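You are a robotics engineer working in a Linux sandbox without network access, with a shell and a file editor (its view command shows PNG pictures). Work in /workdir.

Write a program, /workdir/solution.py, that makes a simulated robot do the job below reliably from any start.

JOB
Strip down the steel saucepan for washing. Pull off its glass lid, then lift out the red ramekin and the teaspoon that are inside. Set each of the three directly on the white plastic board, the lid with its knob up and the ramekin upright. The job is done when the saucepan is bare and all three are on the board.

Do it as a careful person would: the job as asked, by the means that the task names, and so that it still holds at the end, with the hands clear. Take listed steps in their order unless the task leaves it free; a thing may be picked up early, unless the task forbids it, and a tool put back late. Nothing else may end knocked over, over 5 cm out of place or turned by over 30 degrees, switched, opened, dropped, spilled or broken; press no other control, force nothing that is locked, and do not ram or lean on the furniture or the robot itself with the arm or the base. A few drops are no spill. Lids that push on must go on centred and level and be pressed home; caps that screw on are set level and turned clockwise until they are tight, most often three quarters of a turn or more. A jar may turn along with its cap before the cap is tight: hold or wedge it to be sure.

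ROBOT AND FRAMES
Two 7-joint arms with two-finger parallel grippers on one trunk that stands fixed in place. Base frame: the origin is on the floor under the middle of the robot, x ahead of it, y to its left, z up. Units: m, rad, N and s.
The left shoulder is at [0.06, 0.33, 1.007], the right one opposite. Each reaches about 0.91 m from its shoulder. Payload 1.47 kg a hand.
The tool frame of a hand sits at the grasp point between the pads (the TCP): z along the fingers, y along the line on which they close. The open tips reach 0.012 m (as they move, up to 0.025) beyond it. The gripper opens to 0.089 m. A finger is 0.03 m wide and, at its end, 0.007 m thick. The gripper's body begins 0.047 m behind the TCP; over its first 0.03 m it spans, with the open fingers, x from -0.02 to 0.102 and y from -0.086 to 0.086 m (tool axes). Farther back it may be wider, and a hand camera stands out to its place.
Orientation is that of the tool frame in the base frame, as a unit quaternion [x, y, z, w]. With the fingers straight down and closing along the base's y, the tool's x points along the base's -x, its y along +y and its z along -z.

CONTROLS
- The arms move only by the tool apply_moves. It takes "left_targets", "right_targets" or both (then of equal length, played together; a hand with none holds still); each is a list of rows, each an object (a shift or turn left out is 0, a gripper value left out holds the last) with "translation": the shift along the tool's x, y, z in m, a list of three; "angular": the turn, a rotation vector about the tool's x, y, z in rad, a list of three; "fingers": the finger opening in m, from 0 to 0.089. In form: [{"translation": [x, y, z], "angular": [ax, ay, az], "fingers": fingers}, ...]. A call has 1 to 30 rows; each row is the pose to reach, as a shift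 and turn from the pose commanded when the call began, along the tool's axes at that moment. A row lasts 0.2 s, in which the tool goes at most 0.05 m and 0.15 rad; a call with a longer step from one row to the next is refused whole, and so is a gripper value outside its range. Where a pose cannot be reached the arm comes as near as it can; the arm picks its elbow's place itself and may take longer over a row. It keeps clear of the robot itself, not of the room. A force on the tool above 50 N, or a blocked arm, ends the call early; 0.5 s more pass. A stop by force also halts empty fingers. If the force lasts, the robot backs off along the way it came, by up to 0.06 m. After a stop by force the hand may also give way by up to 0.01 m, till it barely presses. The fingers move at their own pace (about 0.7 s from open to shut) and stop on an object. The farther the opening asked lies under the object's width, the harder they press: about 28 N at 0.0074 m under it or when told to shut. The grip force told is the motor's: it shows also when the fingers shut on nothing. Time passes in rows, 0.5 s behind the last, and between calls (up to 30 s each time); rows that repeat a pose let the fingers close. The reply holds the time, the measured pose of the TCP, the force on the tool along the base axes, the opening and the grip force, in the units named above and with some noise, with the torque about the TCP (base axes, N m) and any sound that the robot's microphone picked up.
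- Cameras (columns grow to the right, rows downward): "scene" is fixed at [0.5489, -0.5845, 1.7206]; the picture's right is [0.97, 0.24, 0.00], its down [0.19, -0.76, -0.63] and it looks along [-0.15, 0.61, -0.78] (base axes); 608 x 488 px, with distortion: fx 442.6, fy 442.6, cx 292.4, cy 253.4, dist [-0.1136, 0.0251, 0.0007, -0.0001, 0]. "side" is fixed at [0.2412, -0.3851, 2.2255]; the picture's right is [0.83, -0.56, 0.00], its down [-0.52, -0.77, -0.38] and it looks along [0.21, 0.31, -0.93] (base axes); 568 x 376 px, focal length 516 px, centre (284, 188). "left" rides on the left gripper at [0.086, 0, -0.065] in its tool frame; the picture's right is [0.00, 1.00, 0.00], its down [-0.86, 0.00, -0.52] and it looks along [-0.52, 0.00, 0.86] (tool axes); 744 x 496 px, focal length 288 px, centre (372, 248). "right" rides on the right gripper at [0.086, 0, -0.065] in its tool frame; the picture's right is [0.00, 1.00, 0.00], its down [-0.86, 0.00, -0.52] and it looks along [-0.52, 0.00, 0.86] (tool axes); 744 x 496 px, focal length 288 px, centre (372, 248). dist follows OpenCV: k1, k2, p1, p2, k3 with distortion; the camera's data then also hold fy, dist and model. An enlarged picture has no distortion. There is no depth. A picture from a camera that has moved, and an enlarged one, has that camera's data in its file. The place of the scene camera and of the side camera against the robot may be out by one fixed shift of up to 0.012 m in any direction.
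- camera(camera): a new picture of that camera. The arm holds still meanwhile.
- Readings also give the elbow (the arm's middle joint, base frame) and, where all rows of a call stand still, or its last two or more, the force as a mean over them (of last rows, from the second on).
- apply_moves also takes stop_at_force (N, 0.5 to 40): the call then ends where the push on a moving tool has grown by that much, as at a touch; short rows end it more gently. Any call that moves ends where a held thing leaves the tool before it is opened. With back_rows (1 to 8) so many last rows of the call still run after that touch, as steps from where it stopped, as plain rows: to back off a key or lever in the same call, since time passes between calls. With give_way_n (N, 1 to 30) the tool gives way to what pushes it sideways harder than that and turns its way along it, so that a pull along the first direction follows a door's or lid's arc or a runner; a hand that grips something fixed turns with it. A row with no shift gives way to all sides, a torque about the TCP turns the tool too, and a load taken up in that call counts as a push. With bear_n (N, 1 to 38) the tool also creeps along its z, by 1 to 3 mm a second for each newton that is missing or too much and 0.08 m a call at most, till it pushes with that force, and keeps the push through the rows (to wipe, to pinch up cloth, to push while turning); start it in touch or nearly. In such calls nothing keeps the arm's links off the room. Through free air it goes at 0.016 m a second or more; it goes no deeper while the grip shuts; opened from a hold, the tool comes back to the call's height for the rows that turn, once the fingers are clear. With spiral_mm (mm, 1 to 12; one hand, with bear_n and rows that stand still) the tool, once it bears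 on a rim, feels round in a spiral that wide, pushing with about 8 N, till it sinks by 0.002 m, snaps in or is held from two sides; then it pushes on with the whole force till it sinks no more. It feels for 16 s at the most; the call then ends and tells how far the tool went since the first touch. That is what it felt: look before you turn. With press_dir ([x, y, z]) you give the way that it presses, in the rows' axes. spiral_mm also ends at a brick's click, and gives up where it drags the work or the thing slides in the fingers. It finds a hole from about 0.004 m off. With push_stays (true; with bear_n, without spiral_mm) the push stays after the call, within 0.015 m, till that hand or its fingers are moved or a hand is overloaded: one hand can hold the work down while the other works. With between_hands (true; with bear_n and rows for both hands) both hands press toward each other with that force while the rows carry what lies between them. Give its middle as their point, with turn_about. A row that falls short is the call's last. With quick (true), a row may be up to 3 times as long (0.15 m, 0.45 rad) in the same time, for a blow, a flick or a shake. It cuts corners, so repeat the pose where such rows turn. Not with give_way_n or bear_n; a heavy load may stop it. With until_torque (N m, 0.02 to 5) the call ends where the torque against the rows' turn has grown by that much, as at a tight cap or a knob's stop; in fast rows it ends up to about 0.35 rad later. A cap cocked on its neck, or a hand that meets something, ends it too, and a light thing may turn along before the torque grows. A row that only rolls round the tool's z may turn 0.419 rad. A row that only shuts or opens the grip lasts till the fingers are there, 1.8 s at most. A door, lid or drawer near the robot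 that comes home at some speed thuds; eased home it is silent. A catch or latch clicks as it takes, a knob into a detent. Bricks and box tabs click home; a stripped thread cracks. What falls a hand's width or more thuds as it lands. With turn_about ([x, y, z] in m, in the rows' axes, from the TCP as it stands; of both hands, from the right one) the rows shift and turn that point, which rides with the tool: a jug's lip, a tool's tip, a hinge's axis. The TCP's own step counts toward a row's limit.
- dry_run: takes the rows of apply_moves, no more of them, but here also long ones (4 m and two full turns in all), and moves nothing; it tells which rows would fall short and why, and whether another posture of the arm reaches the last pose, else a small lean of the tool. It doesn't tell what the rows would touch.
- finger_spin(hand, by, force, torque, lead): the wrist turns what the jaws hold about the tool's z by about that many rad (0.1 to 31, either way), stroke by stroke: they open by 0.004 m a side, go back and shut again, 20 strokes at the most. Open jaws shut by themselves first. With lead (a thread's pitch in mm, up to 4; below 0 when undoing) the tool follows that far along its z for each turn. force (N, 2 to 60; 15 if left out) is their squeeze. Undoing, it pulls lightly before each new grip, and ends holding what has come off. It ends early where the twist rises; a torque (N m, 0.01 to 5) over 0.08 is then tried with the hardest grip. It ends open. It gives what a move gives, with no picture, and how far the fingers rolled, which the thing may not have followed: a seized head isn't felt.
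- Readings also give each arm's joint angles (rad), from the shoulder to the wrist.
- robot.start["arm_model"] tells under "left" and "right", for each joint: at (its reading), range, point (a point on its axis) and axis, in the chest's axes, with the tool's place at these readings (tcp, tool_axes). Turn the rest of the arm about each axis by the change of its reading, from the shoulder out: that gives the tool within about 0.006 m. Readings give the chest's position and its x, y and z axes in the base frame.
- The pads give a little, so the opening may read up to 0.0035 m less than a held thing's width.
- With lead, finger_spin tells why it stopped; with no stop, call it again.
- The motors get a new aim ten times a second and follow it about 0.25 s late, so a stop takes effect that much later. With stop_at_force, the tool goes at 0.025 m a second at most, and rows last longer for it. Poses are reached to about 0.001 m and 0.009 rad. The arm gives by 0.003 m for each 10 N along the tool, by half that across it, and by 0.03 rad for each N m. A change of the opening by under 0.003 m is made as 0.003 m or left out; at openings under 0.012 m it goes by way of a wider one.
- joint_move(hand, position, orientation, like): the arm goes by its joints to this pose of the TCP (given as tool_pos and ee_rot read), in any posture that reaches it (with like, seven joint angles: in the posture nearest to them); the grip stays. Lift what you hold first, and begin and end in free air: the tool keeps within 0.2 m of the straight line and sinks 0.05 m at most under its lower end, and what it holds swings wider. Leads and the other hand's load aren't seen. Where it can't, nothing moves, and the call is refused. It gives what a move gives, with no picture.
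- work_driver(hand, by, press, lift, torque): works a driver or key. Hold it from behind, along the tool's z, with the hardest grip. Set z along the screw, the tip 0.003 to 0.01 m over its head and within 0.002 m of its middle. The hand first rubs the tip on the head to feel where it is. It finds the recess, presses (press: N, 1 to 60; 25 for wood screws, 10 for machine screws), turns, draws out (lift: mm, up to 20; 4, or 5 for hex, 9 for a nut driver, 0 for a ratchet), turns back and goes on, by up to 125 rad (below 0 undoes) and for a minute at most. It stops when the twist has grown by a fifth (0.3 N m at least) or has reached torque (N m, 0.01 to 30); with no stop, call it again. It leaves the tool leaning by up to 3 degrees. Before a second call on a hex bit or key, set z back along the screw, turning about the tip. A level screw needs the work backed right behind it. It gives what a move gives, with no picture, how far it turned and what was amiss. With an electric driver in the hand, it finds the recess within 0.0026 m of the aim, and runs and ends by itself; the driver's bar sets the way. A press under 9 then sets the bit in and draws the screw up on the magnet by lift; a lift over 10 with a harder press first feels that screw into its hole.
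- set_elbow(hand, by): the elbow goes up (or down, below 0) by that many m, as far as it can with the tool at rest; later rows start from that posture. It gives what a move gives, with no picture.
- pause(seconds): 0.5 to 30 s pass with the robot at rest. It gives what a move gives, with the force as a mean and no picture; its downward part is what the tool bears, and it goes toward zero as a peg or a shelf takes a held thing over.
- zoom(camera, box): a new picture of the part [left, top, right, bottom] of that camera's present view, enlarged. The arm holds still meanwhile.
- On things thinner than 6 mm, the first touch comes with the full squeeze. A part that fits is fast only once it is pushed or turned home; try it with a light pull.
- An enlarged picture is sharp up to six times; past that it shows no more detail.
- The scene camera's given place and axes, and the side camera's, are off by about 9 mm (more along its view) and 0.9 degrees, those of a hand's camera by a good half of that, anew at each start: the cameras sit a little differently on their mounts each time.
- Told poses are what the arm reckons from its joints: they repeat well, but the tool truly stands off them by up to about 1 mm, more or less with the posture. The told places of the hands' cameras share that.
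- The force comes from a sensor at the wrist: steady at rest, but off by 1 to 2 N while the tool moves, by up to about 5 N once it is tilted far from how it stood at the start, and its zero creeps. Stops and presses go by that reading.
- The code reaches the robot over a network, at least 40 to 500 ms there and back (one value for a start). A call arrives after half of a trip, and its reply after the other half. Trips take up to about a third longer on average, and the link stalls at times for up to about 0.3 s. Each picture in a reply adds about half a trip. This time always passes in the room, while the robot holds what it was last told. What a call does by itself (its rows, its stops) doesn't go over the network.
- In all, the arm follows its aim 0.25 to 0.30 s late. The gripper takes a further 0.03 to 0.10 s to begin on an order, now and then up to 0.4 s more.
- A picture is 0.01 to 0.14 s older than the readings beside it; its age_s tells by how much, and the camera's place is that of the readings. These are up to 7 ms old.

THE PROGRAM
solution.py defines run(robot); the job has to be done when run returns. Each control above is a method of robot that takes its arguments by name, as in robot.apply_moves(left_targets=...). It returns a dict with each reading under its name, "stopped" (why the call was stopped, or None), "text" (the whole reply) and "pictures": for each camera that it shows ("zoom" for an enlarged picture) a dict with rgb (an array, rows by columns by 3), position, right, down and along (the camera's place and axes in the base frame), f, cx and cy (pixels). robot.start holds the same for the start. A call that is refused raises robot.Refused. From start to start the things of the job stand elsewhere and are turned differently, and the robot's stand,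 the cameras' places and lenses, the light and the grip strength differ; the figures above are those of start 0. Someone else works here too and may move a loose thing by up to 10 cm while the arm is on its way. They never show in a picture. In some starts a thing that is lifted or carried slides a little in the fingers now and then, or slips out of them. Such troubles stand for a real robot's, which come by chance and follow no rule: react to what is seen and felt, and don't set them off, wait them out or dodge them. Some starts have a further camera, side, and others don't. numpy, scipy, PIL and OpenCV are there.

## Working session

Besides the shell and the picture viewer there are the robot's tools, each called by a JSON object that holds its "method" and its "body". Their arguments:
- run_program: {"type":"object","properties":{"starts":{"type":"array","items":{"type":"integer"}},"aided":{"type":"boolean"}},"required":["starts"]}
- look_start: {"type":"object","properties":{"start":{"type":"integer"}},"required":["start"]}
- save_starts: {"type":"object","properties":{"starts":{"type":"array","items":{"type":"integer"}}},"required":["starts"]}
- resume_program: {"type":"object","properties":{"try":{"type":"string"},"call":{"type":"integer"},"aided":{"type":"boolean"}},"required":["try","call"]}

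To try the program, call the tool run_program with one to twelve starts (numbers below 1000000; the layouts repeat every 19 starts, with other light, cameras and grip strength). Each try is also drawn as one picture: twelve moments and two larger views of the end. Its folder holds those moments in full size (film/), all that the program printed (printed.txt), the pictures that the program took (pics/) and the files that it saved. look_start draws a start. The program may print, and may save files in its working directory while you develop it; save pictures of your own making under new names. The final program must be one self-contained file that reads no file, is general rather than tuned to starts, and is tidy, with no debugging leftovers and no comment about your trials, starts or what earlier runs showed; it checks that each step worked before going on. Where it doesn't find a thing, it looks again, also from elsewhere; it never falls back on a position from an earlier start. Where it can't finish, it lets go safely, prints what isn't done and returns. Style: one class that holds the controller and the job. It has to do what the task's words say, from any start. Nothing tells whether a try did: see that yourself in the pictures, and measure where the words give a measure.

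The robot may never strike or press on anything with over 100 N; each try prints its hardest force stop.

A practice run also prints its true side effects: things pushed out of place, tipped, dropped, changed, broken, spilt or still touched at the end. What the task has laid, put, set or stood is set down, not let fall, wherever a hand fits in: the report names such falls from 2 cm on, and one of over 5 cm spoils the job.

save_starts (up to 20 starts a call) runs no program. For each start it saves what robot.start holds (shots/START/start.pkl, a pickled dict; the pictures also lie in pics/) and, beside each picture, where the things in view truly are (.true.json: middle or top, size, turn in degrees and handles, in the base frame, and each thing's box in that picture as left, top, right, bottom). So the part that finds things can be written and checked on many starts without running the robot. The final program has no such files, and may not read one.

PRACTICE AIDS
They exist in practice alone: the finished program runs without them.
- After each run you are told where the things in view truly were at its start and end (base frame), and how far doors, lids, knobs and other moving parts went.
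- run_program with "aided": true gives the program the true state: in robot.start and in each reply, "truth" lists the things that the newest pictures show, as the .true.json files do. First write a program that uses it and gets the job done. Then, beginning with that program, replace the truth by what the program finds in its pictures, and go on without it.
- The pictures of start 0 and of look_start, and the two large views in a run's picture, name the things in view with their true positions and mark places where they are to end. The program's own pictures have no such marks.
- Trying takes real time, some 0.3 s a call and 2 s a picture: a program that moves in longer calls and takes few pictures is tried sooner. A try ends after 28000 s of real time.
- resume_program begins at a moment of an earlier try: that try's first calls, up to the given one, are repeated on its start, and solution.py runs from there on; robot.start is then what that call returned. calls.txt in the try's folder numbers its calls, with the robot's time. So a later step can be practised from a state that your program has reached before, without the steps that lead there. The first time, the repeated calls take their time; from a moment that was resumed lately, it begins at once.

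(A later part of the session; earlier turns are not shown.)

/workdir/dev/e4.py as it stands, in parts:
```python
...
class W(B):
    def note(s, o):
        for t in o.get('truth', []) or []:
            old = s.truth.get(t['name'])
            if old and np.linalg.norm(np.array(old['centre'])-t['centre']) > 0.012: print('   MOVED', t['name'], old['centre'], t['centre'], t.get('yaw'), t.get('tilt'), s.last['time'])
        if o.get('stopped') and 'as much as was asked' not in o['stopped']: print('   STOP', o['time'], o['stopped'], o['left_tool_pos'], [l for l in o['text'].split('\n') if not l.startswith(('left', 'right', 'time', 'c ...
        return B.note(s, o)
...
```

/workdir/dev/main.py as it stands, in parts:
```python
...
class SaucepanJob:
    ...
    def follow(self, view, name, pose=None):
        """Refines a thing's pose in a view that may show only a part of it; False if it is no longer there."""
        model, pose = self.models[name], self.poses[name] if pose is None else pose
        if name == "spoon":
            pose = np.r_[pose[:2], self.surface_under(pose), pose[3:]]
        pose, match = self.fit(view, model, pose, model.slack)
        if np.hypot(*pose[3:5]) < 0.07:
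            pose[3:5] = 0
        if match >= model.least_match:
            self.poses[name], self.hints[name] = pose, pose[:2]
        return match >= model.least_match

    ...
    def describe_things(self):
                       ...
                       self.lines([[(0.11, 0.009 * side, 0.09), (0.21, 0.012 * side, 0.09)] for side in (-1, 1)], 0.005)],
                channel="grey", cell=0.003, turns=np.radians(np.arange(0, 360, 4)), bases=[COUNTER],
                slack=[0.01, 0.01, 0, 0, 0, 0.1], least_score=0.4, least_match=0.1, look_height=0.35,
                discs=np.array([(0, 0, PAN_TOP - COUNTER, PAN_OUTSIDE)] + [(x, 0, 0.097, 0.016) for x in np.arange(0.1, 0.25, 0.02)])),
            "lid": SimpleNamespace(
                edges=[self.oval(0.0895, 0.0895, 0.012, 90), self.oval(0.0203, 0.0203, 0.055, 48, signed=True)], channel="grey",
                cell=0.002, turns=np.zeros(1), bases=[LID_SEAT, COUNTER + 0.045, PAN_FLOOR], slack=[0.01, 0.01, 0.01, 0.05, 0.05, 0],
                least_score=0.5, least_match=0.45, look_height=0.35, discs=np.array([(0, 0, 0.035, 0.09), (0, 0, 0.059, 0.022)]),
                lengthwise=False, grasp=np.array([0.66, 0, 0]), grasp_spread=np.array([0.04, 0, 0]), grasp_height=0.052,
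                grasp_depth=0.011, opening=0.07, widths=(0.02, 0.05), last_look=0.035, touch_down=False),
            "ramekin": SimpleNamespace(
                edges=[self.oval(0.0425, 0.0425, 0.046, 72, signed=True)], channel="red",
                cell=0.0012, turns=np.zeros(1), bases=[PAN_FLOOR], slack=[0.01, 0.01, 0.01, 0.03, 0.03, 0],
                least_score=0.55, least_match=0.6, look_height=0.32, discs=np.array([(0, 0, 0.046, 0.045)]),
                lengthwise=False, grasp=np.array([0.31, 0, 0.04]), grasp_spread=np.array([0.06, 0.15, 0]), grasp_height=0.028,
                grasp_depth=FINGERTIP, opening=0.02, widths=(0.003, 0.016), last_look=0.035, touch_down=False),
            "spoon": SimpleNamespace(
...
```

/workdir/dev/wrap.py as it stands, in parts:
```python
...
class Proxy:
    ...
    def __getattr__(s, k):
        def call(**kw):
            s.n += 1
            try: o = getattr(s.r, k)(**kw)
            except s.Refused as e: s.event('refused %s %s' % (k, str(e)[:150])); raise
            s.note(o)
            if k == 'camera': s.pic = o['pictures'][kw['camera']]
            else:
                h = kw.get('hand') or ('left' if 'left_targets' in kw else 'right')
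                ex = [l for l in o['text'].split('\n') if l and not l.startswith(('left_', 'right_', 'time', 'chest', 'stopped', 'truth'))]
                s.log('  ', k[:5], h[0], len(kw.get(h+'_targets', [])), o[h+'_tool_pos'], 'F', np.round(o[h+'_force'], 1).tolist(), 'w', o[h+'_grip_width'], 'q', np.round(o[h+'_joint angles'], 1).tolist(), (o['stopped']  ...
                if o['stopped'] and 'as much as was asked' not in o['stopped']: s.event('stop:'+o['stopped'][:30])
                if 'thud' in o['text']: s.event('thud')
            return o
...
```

```bash
cd /workdir && cut -c1-190 runs/008_start1/log.txt | grep -v "detect.*True"
```

```text
   2.8 #1    joint r 0 [0.3296, -0.5809, 1.247] F [-0.3, -1.6, -0.1] w 0.0888 q [-1.0, -0.5, -0.0, 1.9, 0.5, 1.5, -1.0]  
   7.6 #3    joint l 0 [0.4584, 0.2687, 1.1503] F [0.5, 0.2, 0.1] w 0.0888 q [0.2, -0.7, -0.0, 2.3, -0.0, 1.0, 0.0]  
   7.6 #4 snap 1 look_pan cal 0.86
   7.6 #4 follow pan True match 0.44 [0.5102 0.2523 0.9    0.     0.     4.7233] err [-3  2  0]
  11.7 #6    joint l 0 [0.416, -0.1085, 1.1707] F [-0.3, -0.1, -0.1] w 0.0888 q [0.9, -0.1, 0.0, 1.8, 0.0, 0.9, 0.0]  
  11.7 #7 snap 2 look_board cal 0.86
  11.7 #7 follow board True match 0.99 [ 0.4518 -0.1782  0.9     0.      0.      3.0808] err [0 1 0]
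  14.0 #8    joint l 0 [0.4413, 0.2652, 1.1509] F [0.1, -0.1, -0.2] w 0.0888 q [0.2, -0.7, 0.0, 2.3, 0.0, 1.0, -0.0]  
  14.0 #9 snap 3 look_lid cal 0.86
  14.0 #9 follow pan True match 0.38 [0.5112 0.2505 0.9    0.     0.     4.7088] err [-2  1  0]
  14.0 #9 follow lid True match 0.85 [0.5126 0.2489 0.9842 0.     0.     0.    ] err [ 0 -1 -2]
  14.0 #9 grasp lid left [-10.  38.  -0.] [-0.0067  0.0011  0.0607] reach 0.226 clear 0.034
  14.0 #9 spot lid left reach 0.085 [ 0.4958 -0.1948  0.9115  0.      0.     -1.4952] on board [-0.0449  0.014 ] 0.2s
  14.0 #9 grasp lid left [-11.  38.  -0.] [-0.0066  0.0013  0.0607] reach 0.226 clear 0.034
  17.2 #10    apply l 3 [0.5052, 0.2496, 1.1045] F [0.0, -0.2, 0.0] w 0.0888 q [0.2, -0.5, 0.0, 2.4, 0.0, 0.6, -0.0]  ["left joints allow a turn about the tool's z of: [3.84, -3.84]"]
  17.2 #11 snap 4 approach_lid cal 0.99
  17.2 #11 follow lid True match 0.96 [0.5121 0.2499 0.9844 0.     0.     0.    ] err [-1  0 -2]
  19.3 #12    apply l 1 [0.5052, 0.2513, 1.1043] F [0.0, 0.2, 0.1] w 0.07 q [0.2, -0.6, 0.0, 2.4, 0.0, 0.6, -0.0]  ["left joints allow a turn about the tool's z of: [3.84, -3.84]"]
  20.6 #13    apply l 3 [0.5052, 0.2513, 1.1043] F [0.1, 0.2, 0.0] w 0.07 q [0.2, -0.6, 0.0, 2.4, 0.0, 0.6, -0.0]  ["left joints allow a turn about the tool's z of: [3.84, -3.84]"]
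  22.4 #14    apply l 5 [0.506, 0.251, 1.0793] F [0.1, -0.3, -0.2] w 0.07 q [0.2, -0.5, 0.0, 2.5, 0.0, 0.5, -0.0]  ["left joints allow a turn about the tool's z of: [3.84, -3.84]"]
  22.4 #15 snap 5 approach_lid_late cal 0.99
  22.4 #15 follow lid True match 0.96 [0.5122 0.2503 0.9845 0.     0.     0.    ] err [-1  0 -2]
  24.9 #16    apply l 7 [0.5059, 0.2517, 1.0454] F [0.0, -0.3, 0.0] w 0.07 q [0.2, -0.5, -0.0, 2.6, 0.0, 0.4, -0.0]  ["left joints allow a turn about the tool's z of: [3.84, -3.84]"]
  26.7 #17    apply l 3 [0.5057, 0.2514, 1.0476] F [-0.4, 0.0, 3.0] w 0.0404 q [0.2, -0.5, -0.0, 2.6, 0.0, 0.4, -0.0]  ["left joints allow a turn about the tool's z of: [3.84, -3.84]"]
  27.8 #18    apply l 2 [0.5052, 0.2522, 1.08] F [0.3, -0.1, -2.7] w 0.0404 q [0.2, -0.5, -0.0, 2.5, 0.0, 0.5, -0.0]  ["left joints allow a turn about the tool's z of: [3.84, -3.84]"]
  27.8 #18 spot lid left reach 0.130 [ 0.4942 -0.1637  0.9115  0.      0.     -0.1071] on board [-0.0414 -0.017 ] 0.2s
  32.2 #19    apply l 17 [0.4867, -0.1623, 1.0822] F [0.0, -0.1, -2.6] w 0.0404 q [0.3, 0.3, 0.8, 1.7, -0.8, 0.9, 1.1]  ["left joints allow a turn about the tool's z of: [4.189, -1.92]"]
  32.2 #20 snap 6 set_down_lid cal 0.99
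  32.2 #20 hold lid match 0.51 shift [-1.  4. -0.] tilt 4.9 true 0 [-2.  4.]
  32.2 #20 follow board True match 0.80 [ 0.4517 -0.1786  0.9     0.      0.      3.0806] err [0 0 0]
  36.3 #21    apply l 15 [0.4861, -0.1603, 1.01] F [-0.3, -0.1, -2.8] w 0.0404 q [0.3, 0.3, 0.7, 1.8, -1.0, 0.7, 1.4]  ["left joints allow a turn about the tool's z of: [4.538, -1.745]"]
  36.3 #22 snap 7 set_down_lid_late cal 0.99
  36.3 #22 hold lid match 0.48 shift [-1. -1. -0.] tilt 0.8 true 5 [-2.  1.]
  36.3 #22 follow board True match 0.81 [ 0.4511 -0.1775  0.9     0.      0.      3.078 ] err [-1  1  0]
  37.6 #23    apply l 1 [0.4868, -0.1607, 1.0105] F [-0.1, -0.3, -3.0] w 0.0404 q [0.3, 0.3, 0.7, 1.8, -1.0, 0.7, 1.4]  ["left joints allow a turn about the tool's z of: [4.538, -1.745]"]
  42.1 #24    apply l 28 [0.4866, -0.161, 0.978] F [-0.1, 0.0, -2.8] w 0.0404 q [0.3, 0.3, 0.7, 1.9, -1.1, 0.6, 1.4] stopped in row 19 (left hand): the force ["left joints allow a turn about
  43.5 #25    apply l 12 [0.4866, -0.1609, 0.9773] F [0.0, 0.0, -2.5] w 0.0404 q [0.3, 0.3, 0.7, 1.9, -1.1, 0.6, 1.5] stopped in row 3 (left hand): the force  ["left joints allow a turn abou
  43.5 #25 set_down lid True [ 0.4944 -0.1636  0.9141  0.0053 -0.0008 -0.106 ]
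  45.0 #26    apply l 3 [0.4864, -0.1608, 0.9778] F [-0.1, 0.0, 0.0] w 0.0736 q [0.3, 0.3, 0.7, 1.9, -1.1, 0.6, 1.5]  ["left joints allow a turn about the tool's z of: [4.538, -1.571]"]
  46.9 #27    apply l 5 [0.4863, -0.1606, 1.0598] F [-0.1, 0.0, 0.1] w 0.0736 q [0.3, 0.2, 0.7, 1.8, -0.9, 0.7, 1.2]  ["left joints allow a turn about the tool's z of: [4.363, -1.745]"]
  49.1 #28    apply l 3 [0.4534, -0.1225, 1.1283] F [-0.2, -0.2, 0.0] w 0.0736 q [0.2, -0.0, 0.7, 1.9, -0.6, 0.7, 1.0]  ["left joints allow a turn about the tool's z of: [4.014, -1.92]"]
  51.1 #29    joint l 0 [0.4078, -0.1221, 1.1701] F [-0.4, -0.2, -0.1] w 0.0736 q [0.9, -0.1, -0.0, 1.8, -0.0, 0.9, 0.0]  
  52.7 #30    apply l 3 [0.4082, -0.122, 1.17] F [-0.4, -0.3, -0.1] w 0.0888 q [0.9, -0.1, -0.0, 1.8, -0.0, 0.9, 0.0]  ["left joints allow a turn about the tool's z of: [2.967, -2.967]"]
  52.7 #31 snap 8 look_board cal 0.99
  52.7 #31 follow board True match 0.99 [ 0.4522 -0.1785  0.9     0.      0.      3.0812] err [0 1 0]
  52.7 #31 follow lid True match 0.90 [ 0.4956 -0.165   0.9104  0.      0.      0.    ] err [ 0  0 -1]
  55.0 #32    joint l 0 [0.4412, 0.2641, 1.1194] F [0.2, 0.0, 0.0] w 0.0888 q [0.2, -0.7, -0.0, 2.4, -0.0, 0.9, 0.0]  
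  55.0 #33 snap 9 look_ramekin cal 0.99
  55.0 #33 follow pan True match 0.63 [0.5116 0.2497 0.9    0.     0.     4.7078] err [-1  0  0]
  55.0 #33 follow ramekin True match 0.98 [0.5376 0.2504 0.9052 0.     0.     0.    ] err [0 0 0]
  55.0 #33 grasp ramekin left [-70.  17.  -4.] [-0.0386 -0.0064  0.0509] reach 0.124 clear 0.008
  55.0 #33 spot ramekin left reach 0.159 [ 0.3524 -0.1064  0.9115  0.      0.     -0.4811] on board [ 0.104  -0.0659] 0.2s
  55.0 #33 grasp ramekin left [-70.  18.  -4.] [-0.0387 -0.0064  0.0508] reach 0.124 clear 0.008
  58.8 #34    apply l 11 [0.4988, 0.2443, 1.0608] F [0.0, -0.1, 0.3] w 0.0888 q [0.6, -0.2, -0.5, 2.0, 0.2, 1.2, -1.2]  ["left joints allow a turn about the tool's z of: [1.92, -4.363]"]
  58.8 #35 snap 10 approach_ramekin cal 0.99
  58.8 #35 follow ramekin True match 0.98 [0.5387 0.2498 0.9064 0.     0.     0.    ] err [1 0 1]
  60.7 #36    apply l 1 [0.5, 0.2431, 1.0605] F [-0.4, 0.1, 0.1] w 0.02 q [0.6, -0.2, -0.5, 2.0, 0.2, 1.2, -1.2]  ["left joints allow a turn about the tool's z of: [1.92, -4.189]"]
  62.0 #37    apply l 3 [0.5, 0.2431, 1.0605] F [-0.4, -0.1, 0.0] w 0.02 q [0.6, -0.2, -0.5, 2.0, 0.2, 1.2, -1.2]  ["left joints allow a turn about the tool's z of: [1.92, -4.189]"]
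  65.6 #38    apply l 14 [0.5003, 0.2432, 0.992] F [-0.3, -0.3, 0.0] w 0.02 q [0.6, -0.2, -0.5, 2.2, 0.3, 1.1, -1.3]  ["left joints allow a turn about the tool's z of: [1.745, -4.363]"]
  65.6 #39 snap 11 approach_ramekin_late cal 0.99
  65.6 #39 follow ramekin True match 0.98 [0.5385 0.2494 0.906  0.     0.     0.    ] err [ 1 -1  1]
  68.3 #40    apply l 8 [0.5005, 0.2436, 0.9569] F [-0.3, -0.1, 0.2] w 0.02 q [0.6, -0.1, -0.5, 2.2, 0.3, 1.0, -1.3]  ["left joints allow a turn about the tool's z of: [1.745, -4.363]"]
  69.9 #41    apply l 3 [0.5002, 0.2433, 0.9583] F [1.4, -0.1, 2.5] w 0.0092 q [0.6, -0.1, -0.5, 2.2, 0.3, 1.0, -1.3]  ["left joints allow a turn about the tool's z of: [1.745, -4.363]"]
  71.8 #42    apply l 6 [0.5005, 0.2438, 1.0697] F [-0.1, -0.3, -1.9] w 0.0084 q [0.5, -0.2, -0.4, 2.0, 0.2, 1.3, -1.2]  ["left joints allow a turn about the tool's z of: [1.92, -4.189]"]
  71.8 #42 spot ramekin left reach 0.180 [ 0.3524 -0.1066  0.9115  0.      0.     -0.2917] on board [ 0.1039 -0.0657] 0.2s
  75.9 #43    apply l 16 [0.3143, -0.1023, 1.069] F [0.0, -0.1, -2.3] w 0.0084 q [0.8, -0.1, 0.1, 2.0, 0.2, 1.1, -0.7]  ["left joints allow a turn about the tool's z of: [2.443, -3.665]"]
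  75.9 #44 snap 12 set_down_ramekin cal 0.99
  75.9 #44 hold ramekin match 0.97 shift [-1.  1. -3.] tilt 3.9 true 5 [-0. -1.]
  75.9 #44 follow board True match 1.00 [ 0.4525 -0.1791  0.9     0.      0.      3.0823] err [1 0 0]
  79.8 #45    apply l 14 [0.3124, -0.1035, 1.0] F [0.1, -0.3, -1.9] w 0.0084 q [0.8, -0.1, 0.2, 2.1, 0.2, 0.9, -0.6]  ["left joints allow a turn about the tool's z of: [2.443, -3.665]"]
  79.8 #46 snap 13 set_down_ramekin_late cal 0.99
  79.8 #46 hold ramekin match 0.94 shift [-0. -0.  0.] tilt 0.4 true 1 [1. 1.]
  79.8 #46 follow board True match 1.00 [ 0.4528 -0.179   0.9     0.      0.      3.0825] err [1 0 0]
  81.2 #47    apply l 1 [0.3116, -0.1041, 0.9994] F [-0.1, -0.3, -2.0] w 0.0084 q [0.8, -0.1, 0.2, 2.1, 0.2, 0.9, -0.6]  ["left joints allow a turn about the tool's z of: [2.443, -3.665]"]
  86.0 #48    apply l 28 [0.3122, -0.1051, 0.9649] F [-0.4, -0.2, -1.2] w 0.0084 q [0.8, -0.0, 0.2, 2.2, 0.2, 0.8, -0.7] stopped in row 20 (left hand): the force ["left joints allow a turn a
  87.3 #49    apply l 11 [0.3126, -0.1047, 0.9648] F [0.1, -0.4, -0.3] w 0.0084 q [0.8, -0.1, 0.2, 2.2, 0.2, 0.8, -0.7] stopped in row 3 (left hand): the force  ["left joints allow a turn ab
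  87.3 #49 set_down ramekin True [ 0.3529 -0.107   0.9119 -0.0021 -0.0008 -0.2957]
  88.9 #50    apply l 3 [0.3126, -0.1049, 0.9649] F [-0.2, -0.5, -0.1] w 0.024 q [0.8, -0.0, 0.2, 2.2, 0.2, 0.8, -0.7]  ["left joints allow a turn about the tool's z of: [2.269, -3.665]"]
  90.6 #51    apply l 5 [0.312, -0.1045, 1.0597] F [0.2, 0.2, -0.6] w 0.024 q [0.8, -0.1, 0.2, 2.0, 0.2, 1.1, -0.6]  ["left joints allow a turn about the tool's z of: [2.443, -3.665]"]
  91.8 #52    apply l 2 [0.2928, -0.0702, 1.1284] F [0.2, -0.4, -0.6] w 0.024 q [0.8, -0.2, 0.1, 1.9, 0.2, 1.2, -0.6]  ["left joints allow a turn about the tool's z of: [2.443, -3.84]"]
  93.5 #53    joint l 0 [0.4101, -0.1234, 1.17] F [-0.1, 0.0, 0.3] w 0.024 q [0.9, -0.1, 0.0, 1.7, -0.0, 0.9, 0.0]  
  95.3 #54    apply l 3 [0.4099, -0.1237, 1.1698] F [-0.2, -0.3, -0.1] w 0.0888 q [0.9, -0.1, 0.0, 1.8, 0.0, 0.9, -0.0]  ["left joints allow a turn about the tool's z of: [2.967, -2.967]"]
  95.3 #55 snap 14 look_board cal 0.99
  95.3 #55 follow board True match 0.99 [ 0.4522 -0.178   0.9     0.      0.      3.0825] err [0 1 0]
  95.3 #55 follow lid True match 0.86 [ 0.4956 -0.1645  0.9103  0.      0.      0.    ] err [ 0  0 -1]
  95.3 #55 follow ramekin True match 0.95 [ 0.3519 -0.1065  0.9089  0.      0.      0.    ] err [-1  1 -2]
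  97.7 #56    joint l 0 [0.4404, 0.2646, 1.1197] F [0.2, -0.2, -0.2] w 0.0888 q [0.2, -0.7, -0.0, 2.4, 0.0, 0.9, -0.0]  
  97.7 #57 snap 15 look_spoon cal 0.99
  97.7 #57 follow pan True match 0.73 [0.512  0.2498 0.9    0.     0.     4.7044] err [-1  0  0]
  97.7 #57 follow spoon True match 0.62 [0.4788 0.2482 0.905  0.     0.     1.6678] err [-5  0  0]
  97.7 #57 grasp spoon left [96. 20. 18.] [ 0.0176 -0.0075  0.0294] reach 0.045 clear 0.011
  97.7 #57 spot spoon left reach 0.051 [ 0.3778 -0.2309  0.9115  0.      0.     -0.7311] on board [0.0711 0.0572] 0.2s
  97.7 #57 grasp spoon left [96. 24. 15.] [ 0.0193 -0.0062  0.0292] reach 0.046 clear 0.006
 104.3 #58    apply l 19 [0.4835, 0.2676, 1.0603] F [0.8, -0.5, -0.1] w 0.0888 q [-0.4, 0.2, 0.8, 1.6, -0.4, 1.9, 2.1]  ["left joints allow a turn about the tool's z of: [5.934, -0.873]"]
 104.3 #59 snap 16 approach_spoon cal 0.99
 104.3 #59 follow spoon True match 0.60 [0.4827 0.2461 0.905  0.     0.     1.622 ] err [-1 -2  0]
 106.9 #60    apply l 1 [0.4884, 0.2654, 1.0599] F [0.7, -0.4, -0.2] w 0.0224 q [-0.4, 0.2, 0.8, 1.6, -0.4, 1.8, 2.1]  ["left joints allow a turn about the tool's z of: [5.76, -0.873]"]
 108.2 #61    apply l 3 [0.4885, 0.2654, 1.0599] F [0.7, -0.4, -0.2] w 0.0224 q [-0.4, 0.2, 0.8, 1.6, -0.4, 1.8, 2.1]  ["left joints allow a turn about the tool's z of: [5.76, -0.873]"]
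 113.2 #62    apply l 21 [0.4874, 0.2664, 0.9593] F [0.8, -0.5, 0.1] w 0.0224 q [-0.4, 0.3, 0.8, 1.8, -0.4, 1.6, 2.2]  ["left joints allow a turn about the tool's z of: [5.76, -0.873]"]
 113.2 #63 snap 17 approach_spoon_late cal 0.99
 113.2 #63 follow spoon True match 0.45 [0.483  0.2449 0.905  0.     0.     1.6082] err [-1 -3  0]
 114.5 #64    apply l 1 [0.4885, 0.2641, 0.9597] F [0.7, -0.6, -0.1] w 0.0224 q [-0.4, 0.3, 0.8, 1.8, -0.4, 1.6, 2.2]  ["left joints allow a turn about the tool's z of: [5.76, -0.873]"]
 118.0 #65    apply l 19 [0.4885, 0.2639, 0.9368] F [0.1, -0.5, 0.9] w 0.022 q [-0.4, 0.3, 0.8, 1.8, -0.4, 1.5, 2.2] stopped in row 14 (left hand): the force ["left joints allow a turn about
 119.3 #66    apply l 8 [0.4892, 0.2642, 0.9369] F [0.1, -0.5, 0.9] w 0.0224 q [-0.4, 0.3, 0.8, 1.8, -0.4, 1.5, 2.2] stopped in row 3 (left hand): the force  ["left joints allow a turn about
 120.9 #67    apply l 3 [0.4881, 0.2637, 0.937] F [0.6, -0.6, -0.1] w 0.0068 q [-0.4, 0.3, 0.8, 1.9, -0.4, 1.5, 2.2]  ["left joints allow a turn about the tool's z of: [5.76, -0.873]"]
 122.8 #68    apply l 6 [0.4884, 0.2643, 1.0506] F [0.9, -0.4, -0.7] w 0.0068 q [-0.4, 0.2, 0.8, 1.6, -0.4, 1.8, 2.1]  ["left joints allow a turn about the tool's z of: [5.76, -0.873]"]
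 122.8 #68 spot spoon left reach 0.035 [ 0.3781 -0.2442  0.9115  0.      0.     -0.4861] on board [0.07   0.0704] 0.1s
 128.3 #69    apply l 22 [0.3925, -0.258, 1.0525] F [0.0, -0.3, -0.4] w 0.0068 q [0.7, 0.8, 1.0, 1.0, -1.2, 1.6, 1.1]  ["left joints allow a turn about the tool's z of: [4.014, -2.094]"]
 128.3 #70 snap 18 set_down_spoon cal 0.99
 128.3 #70 hold spoon match -1.00 shift [0. 0. 0.] tilt 0.2 true 13 [-1.  3.]
 128.3 #70 follow board True match 0.95 [ 0.4515 -0.1782  0.9     0.      0.      3.0828] err [-1  1  0]
 132.4 #71    apply l 15 [0.3918, -0.2586, 0.9785] F [0.3, -0.4, -0.2] w 0.0068 q [0.6, 0.8, 1.0, 1.2, -1.2, 1.5, 1.2]  ["left joints allow a turn about the tool's z of: [4.189, -1.92]"]
 132.4 #72 snap 19 set_down_spoon_late cal 0.99
 132.4 #72 hold spoon match -1.00 shift [0. 0. 0.] tilt 0.2 true 13 [-2.  2.]
 132.4 #72 follow board True match 0.92 [ 0.4511 -0.1787  0.9     0.      0.      3.0816] err [-1  0  0]
 133.7 #73    apply l 1 [0.3927, -0.2578, 0.9781] F [0.0, -0.4, -0.3] w 0.0068 q [0.6, 0.8, 1.0, 1.2, -1.2, 1.5, 1.2]  ["left joints allow a turn about the tool's z of: [4.189, -1.92]"]
 138.7 #74    apply l 28 [0.3916, -0.2581, 0.9429] F [0.5, -0.4, 0.5] w 0.0068 q [0.6, 0.9, 1.0, 1.3, -1.2, 1.4, 1.2] stopped in row 21 (left hand): the force ["left joints allow a turn abou
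 140.0 #75    apply l 10 [0.3915, -0.2581, 0.9429] F [0.3, -0.2, 0.8] w 0.0068 q [0.6, 0.9, 1.0, 1.3, -1.2, 1.4, 1.2] stopped in row 3 (left hand): the force  ["left joints allow a turn abou
 140.0 #75 set_down spoon True [ 0.3777 -0.2442  0.911   0.0008  0.0034 -0.4863]
 141.8 #76    apply l 3 [0.3921, -0.2577, 0.9435] F [1.3, -0.1, 2.4] w 0.0256 q [0.6, 0.9, 1.0, 1.3, -1.2, 1.4, 1.2]  ["left joints allow a turn about the tool's z of: [4.189, -1.92]"]
 143.8 #77    apply l 6 [0.3908, -0.2576, 1.059] F [0.5, -0.7, -0.1] w 0.026 q [0.7, 0.8, 1.0, 1.0, -1.1, 1.6, 1.0]  ["left joints allow a turn about the tool's z of: [4.014, -2.094]"]
 145.3 #78    apply l 3 [0.3663, -0.2109, 1.1291] F [0.4, -0.3, -0.1] w 0.026 q [0.6, 0.6, 1.1, 1.1, -1.1, 1.7, 1.0]  ["left joints allow a turn about the tool's z of: [4.014, -2.094]"]
 147.6 #79    joint l 0 [0.4083, -0.1234, 1.1701] F [-0.1, -0.5, -0.1] w 0.026 q [0.8, -0.1, 0.1, 1.8, 0.0, 0.9, -0.0]  
 149.3 #80    apply l 3 [0.4084, -0.1234, 1.17] F [-0.2, -0.7, -0.1] w 0.0888 q [0.8, -0.1, 0.1, 1.8, 0.0, 0.9, -0.0]  ["left joints allow a turn about the tool's z of: [2.967, -2.967]"]
 149.3 #81 snap 20 look_board cal 0.99
 149.3 #81 follow board True match 0.99 [ 0.4517 -0.1786  0.9     0.      0.      3.0814] err [0 0 0]
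 149.3 #81 follow lid True match 0.88 [ 0.4952 -0.165   0.9103  0.      0.      0.    ] err [-1  0 -1]
 149.3 #81 follow ramekin True match 0.96 [ 0.3518 -0.107   0.91    0.      0.      0.    ] err [-1  0 -1]
 149.3 #81 follow spoon True match 0.60 [ 0.3776 -0.2457  0.9115  0.      0.      5.918 ] err [-2  1  0]
```

View /workdir/runs/008_start1/film.png

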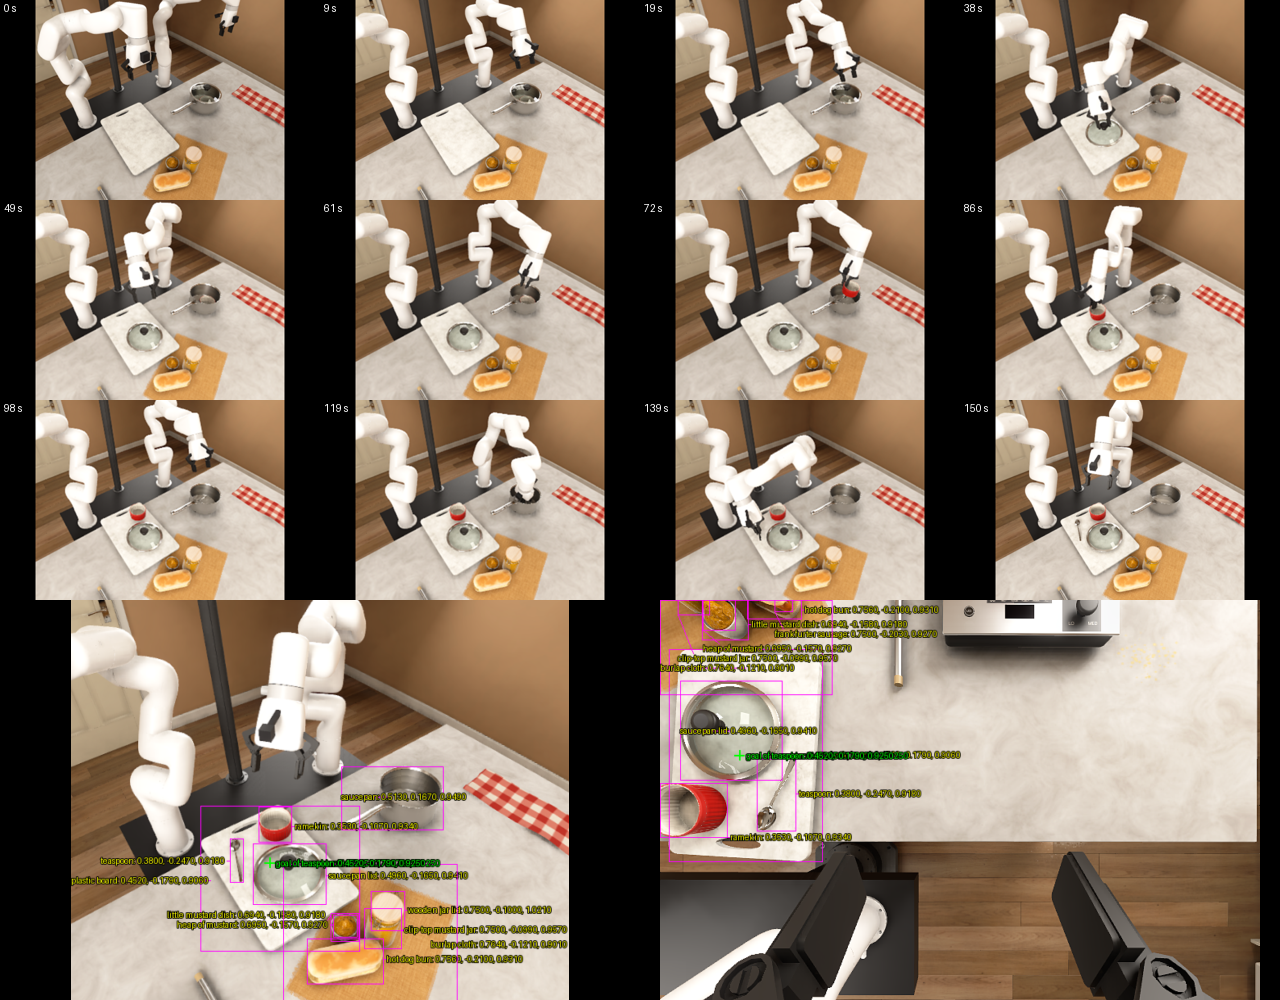

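```bash
cd /workdir && sed -i 's/if match >= model.least_match:\n                self.held/X/; s/grasp_height=0.052/grasp_height=0.054/' dev/main.py && python3 - <<'E'
s=open('dev/main.py').read()
s=s.replace('''            if match >= model.least_match:
                self.held''','''            if match >= 0.7:
                self.held''')
open('dev/main.py','w').write(s)
s=open('dev/wrap.py').read()
s=s.replace("('left_', 'right_', 'time',","('left', 'right', 'time',").replace("(o['stopped'] or '')[:40]","(o['stopped'] or '')[11:60]").replace("o['stopped'][:30]","o['stopped'][-30:]")
open('dev/wrap.py','w').write(s)
E
cat dev/main.py dev/wrap.py > solution.py
```

```text
(no output)
```

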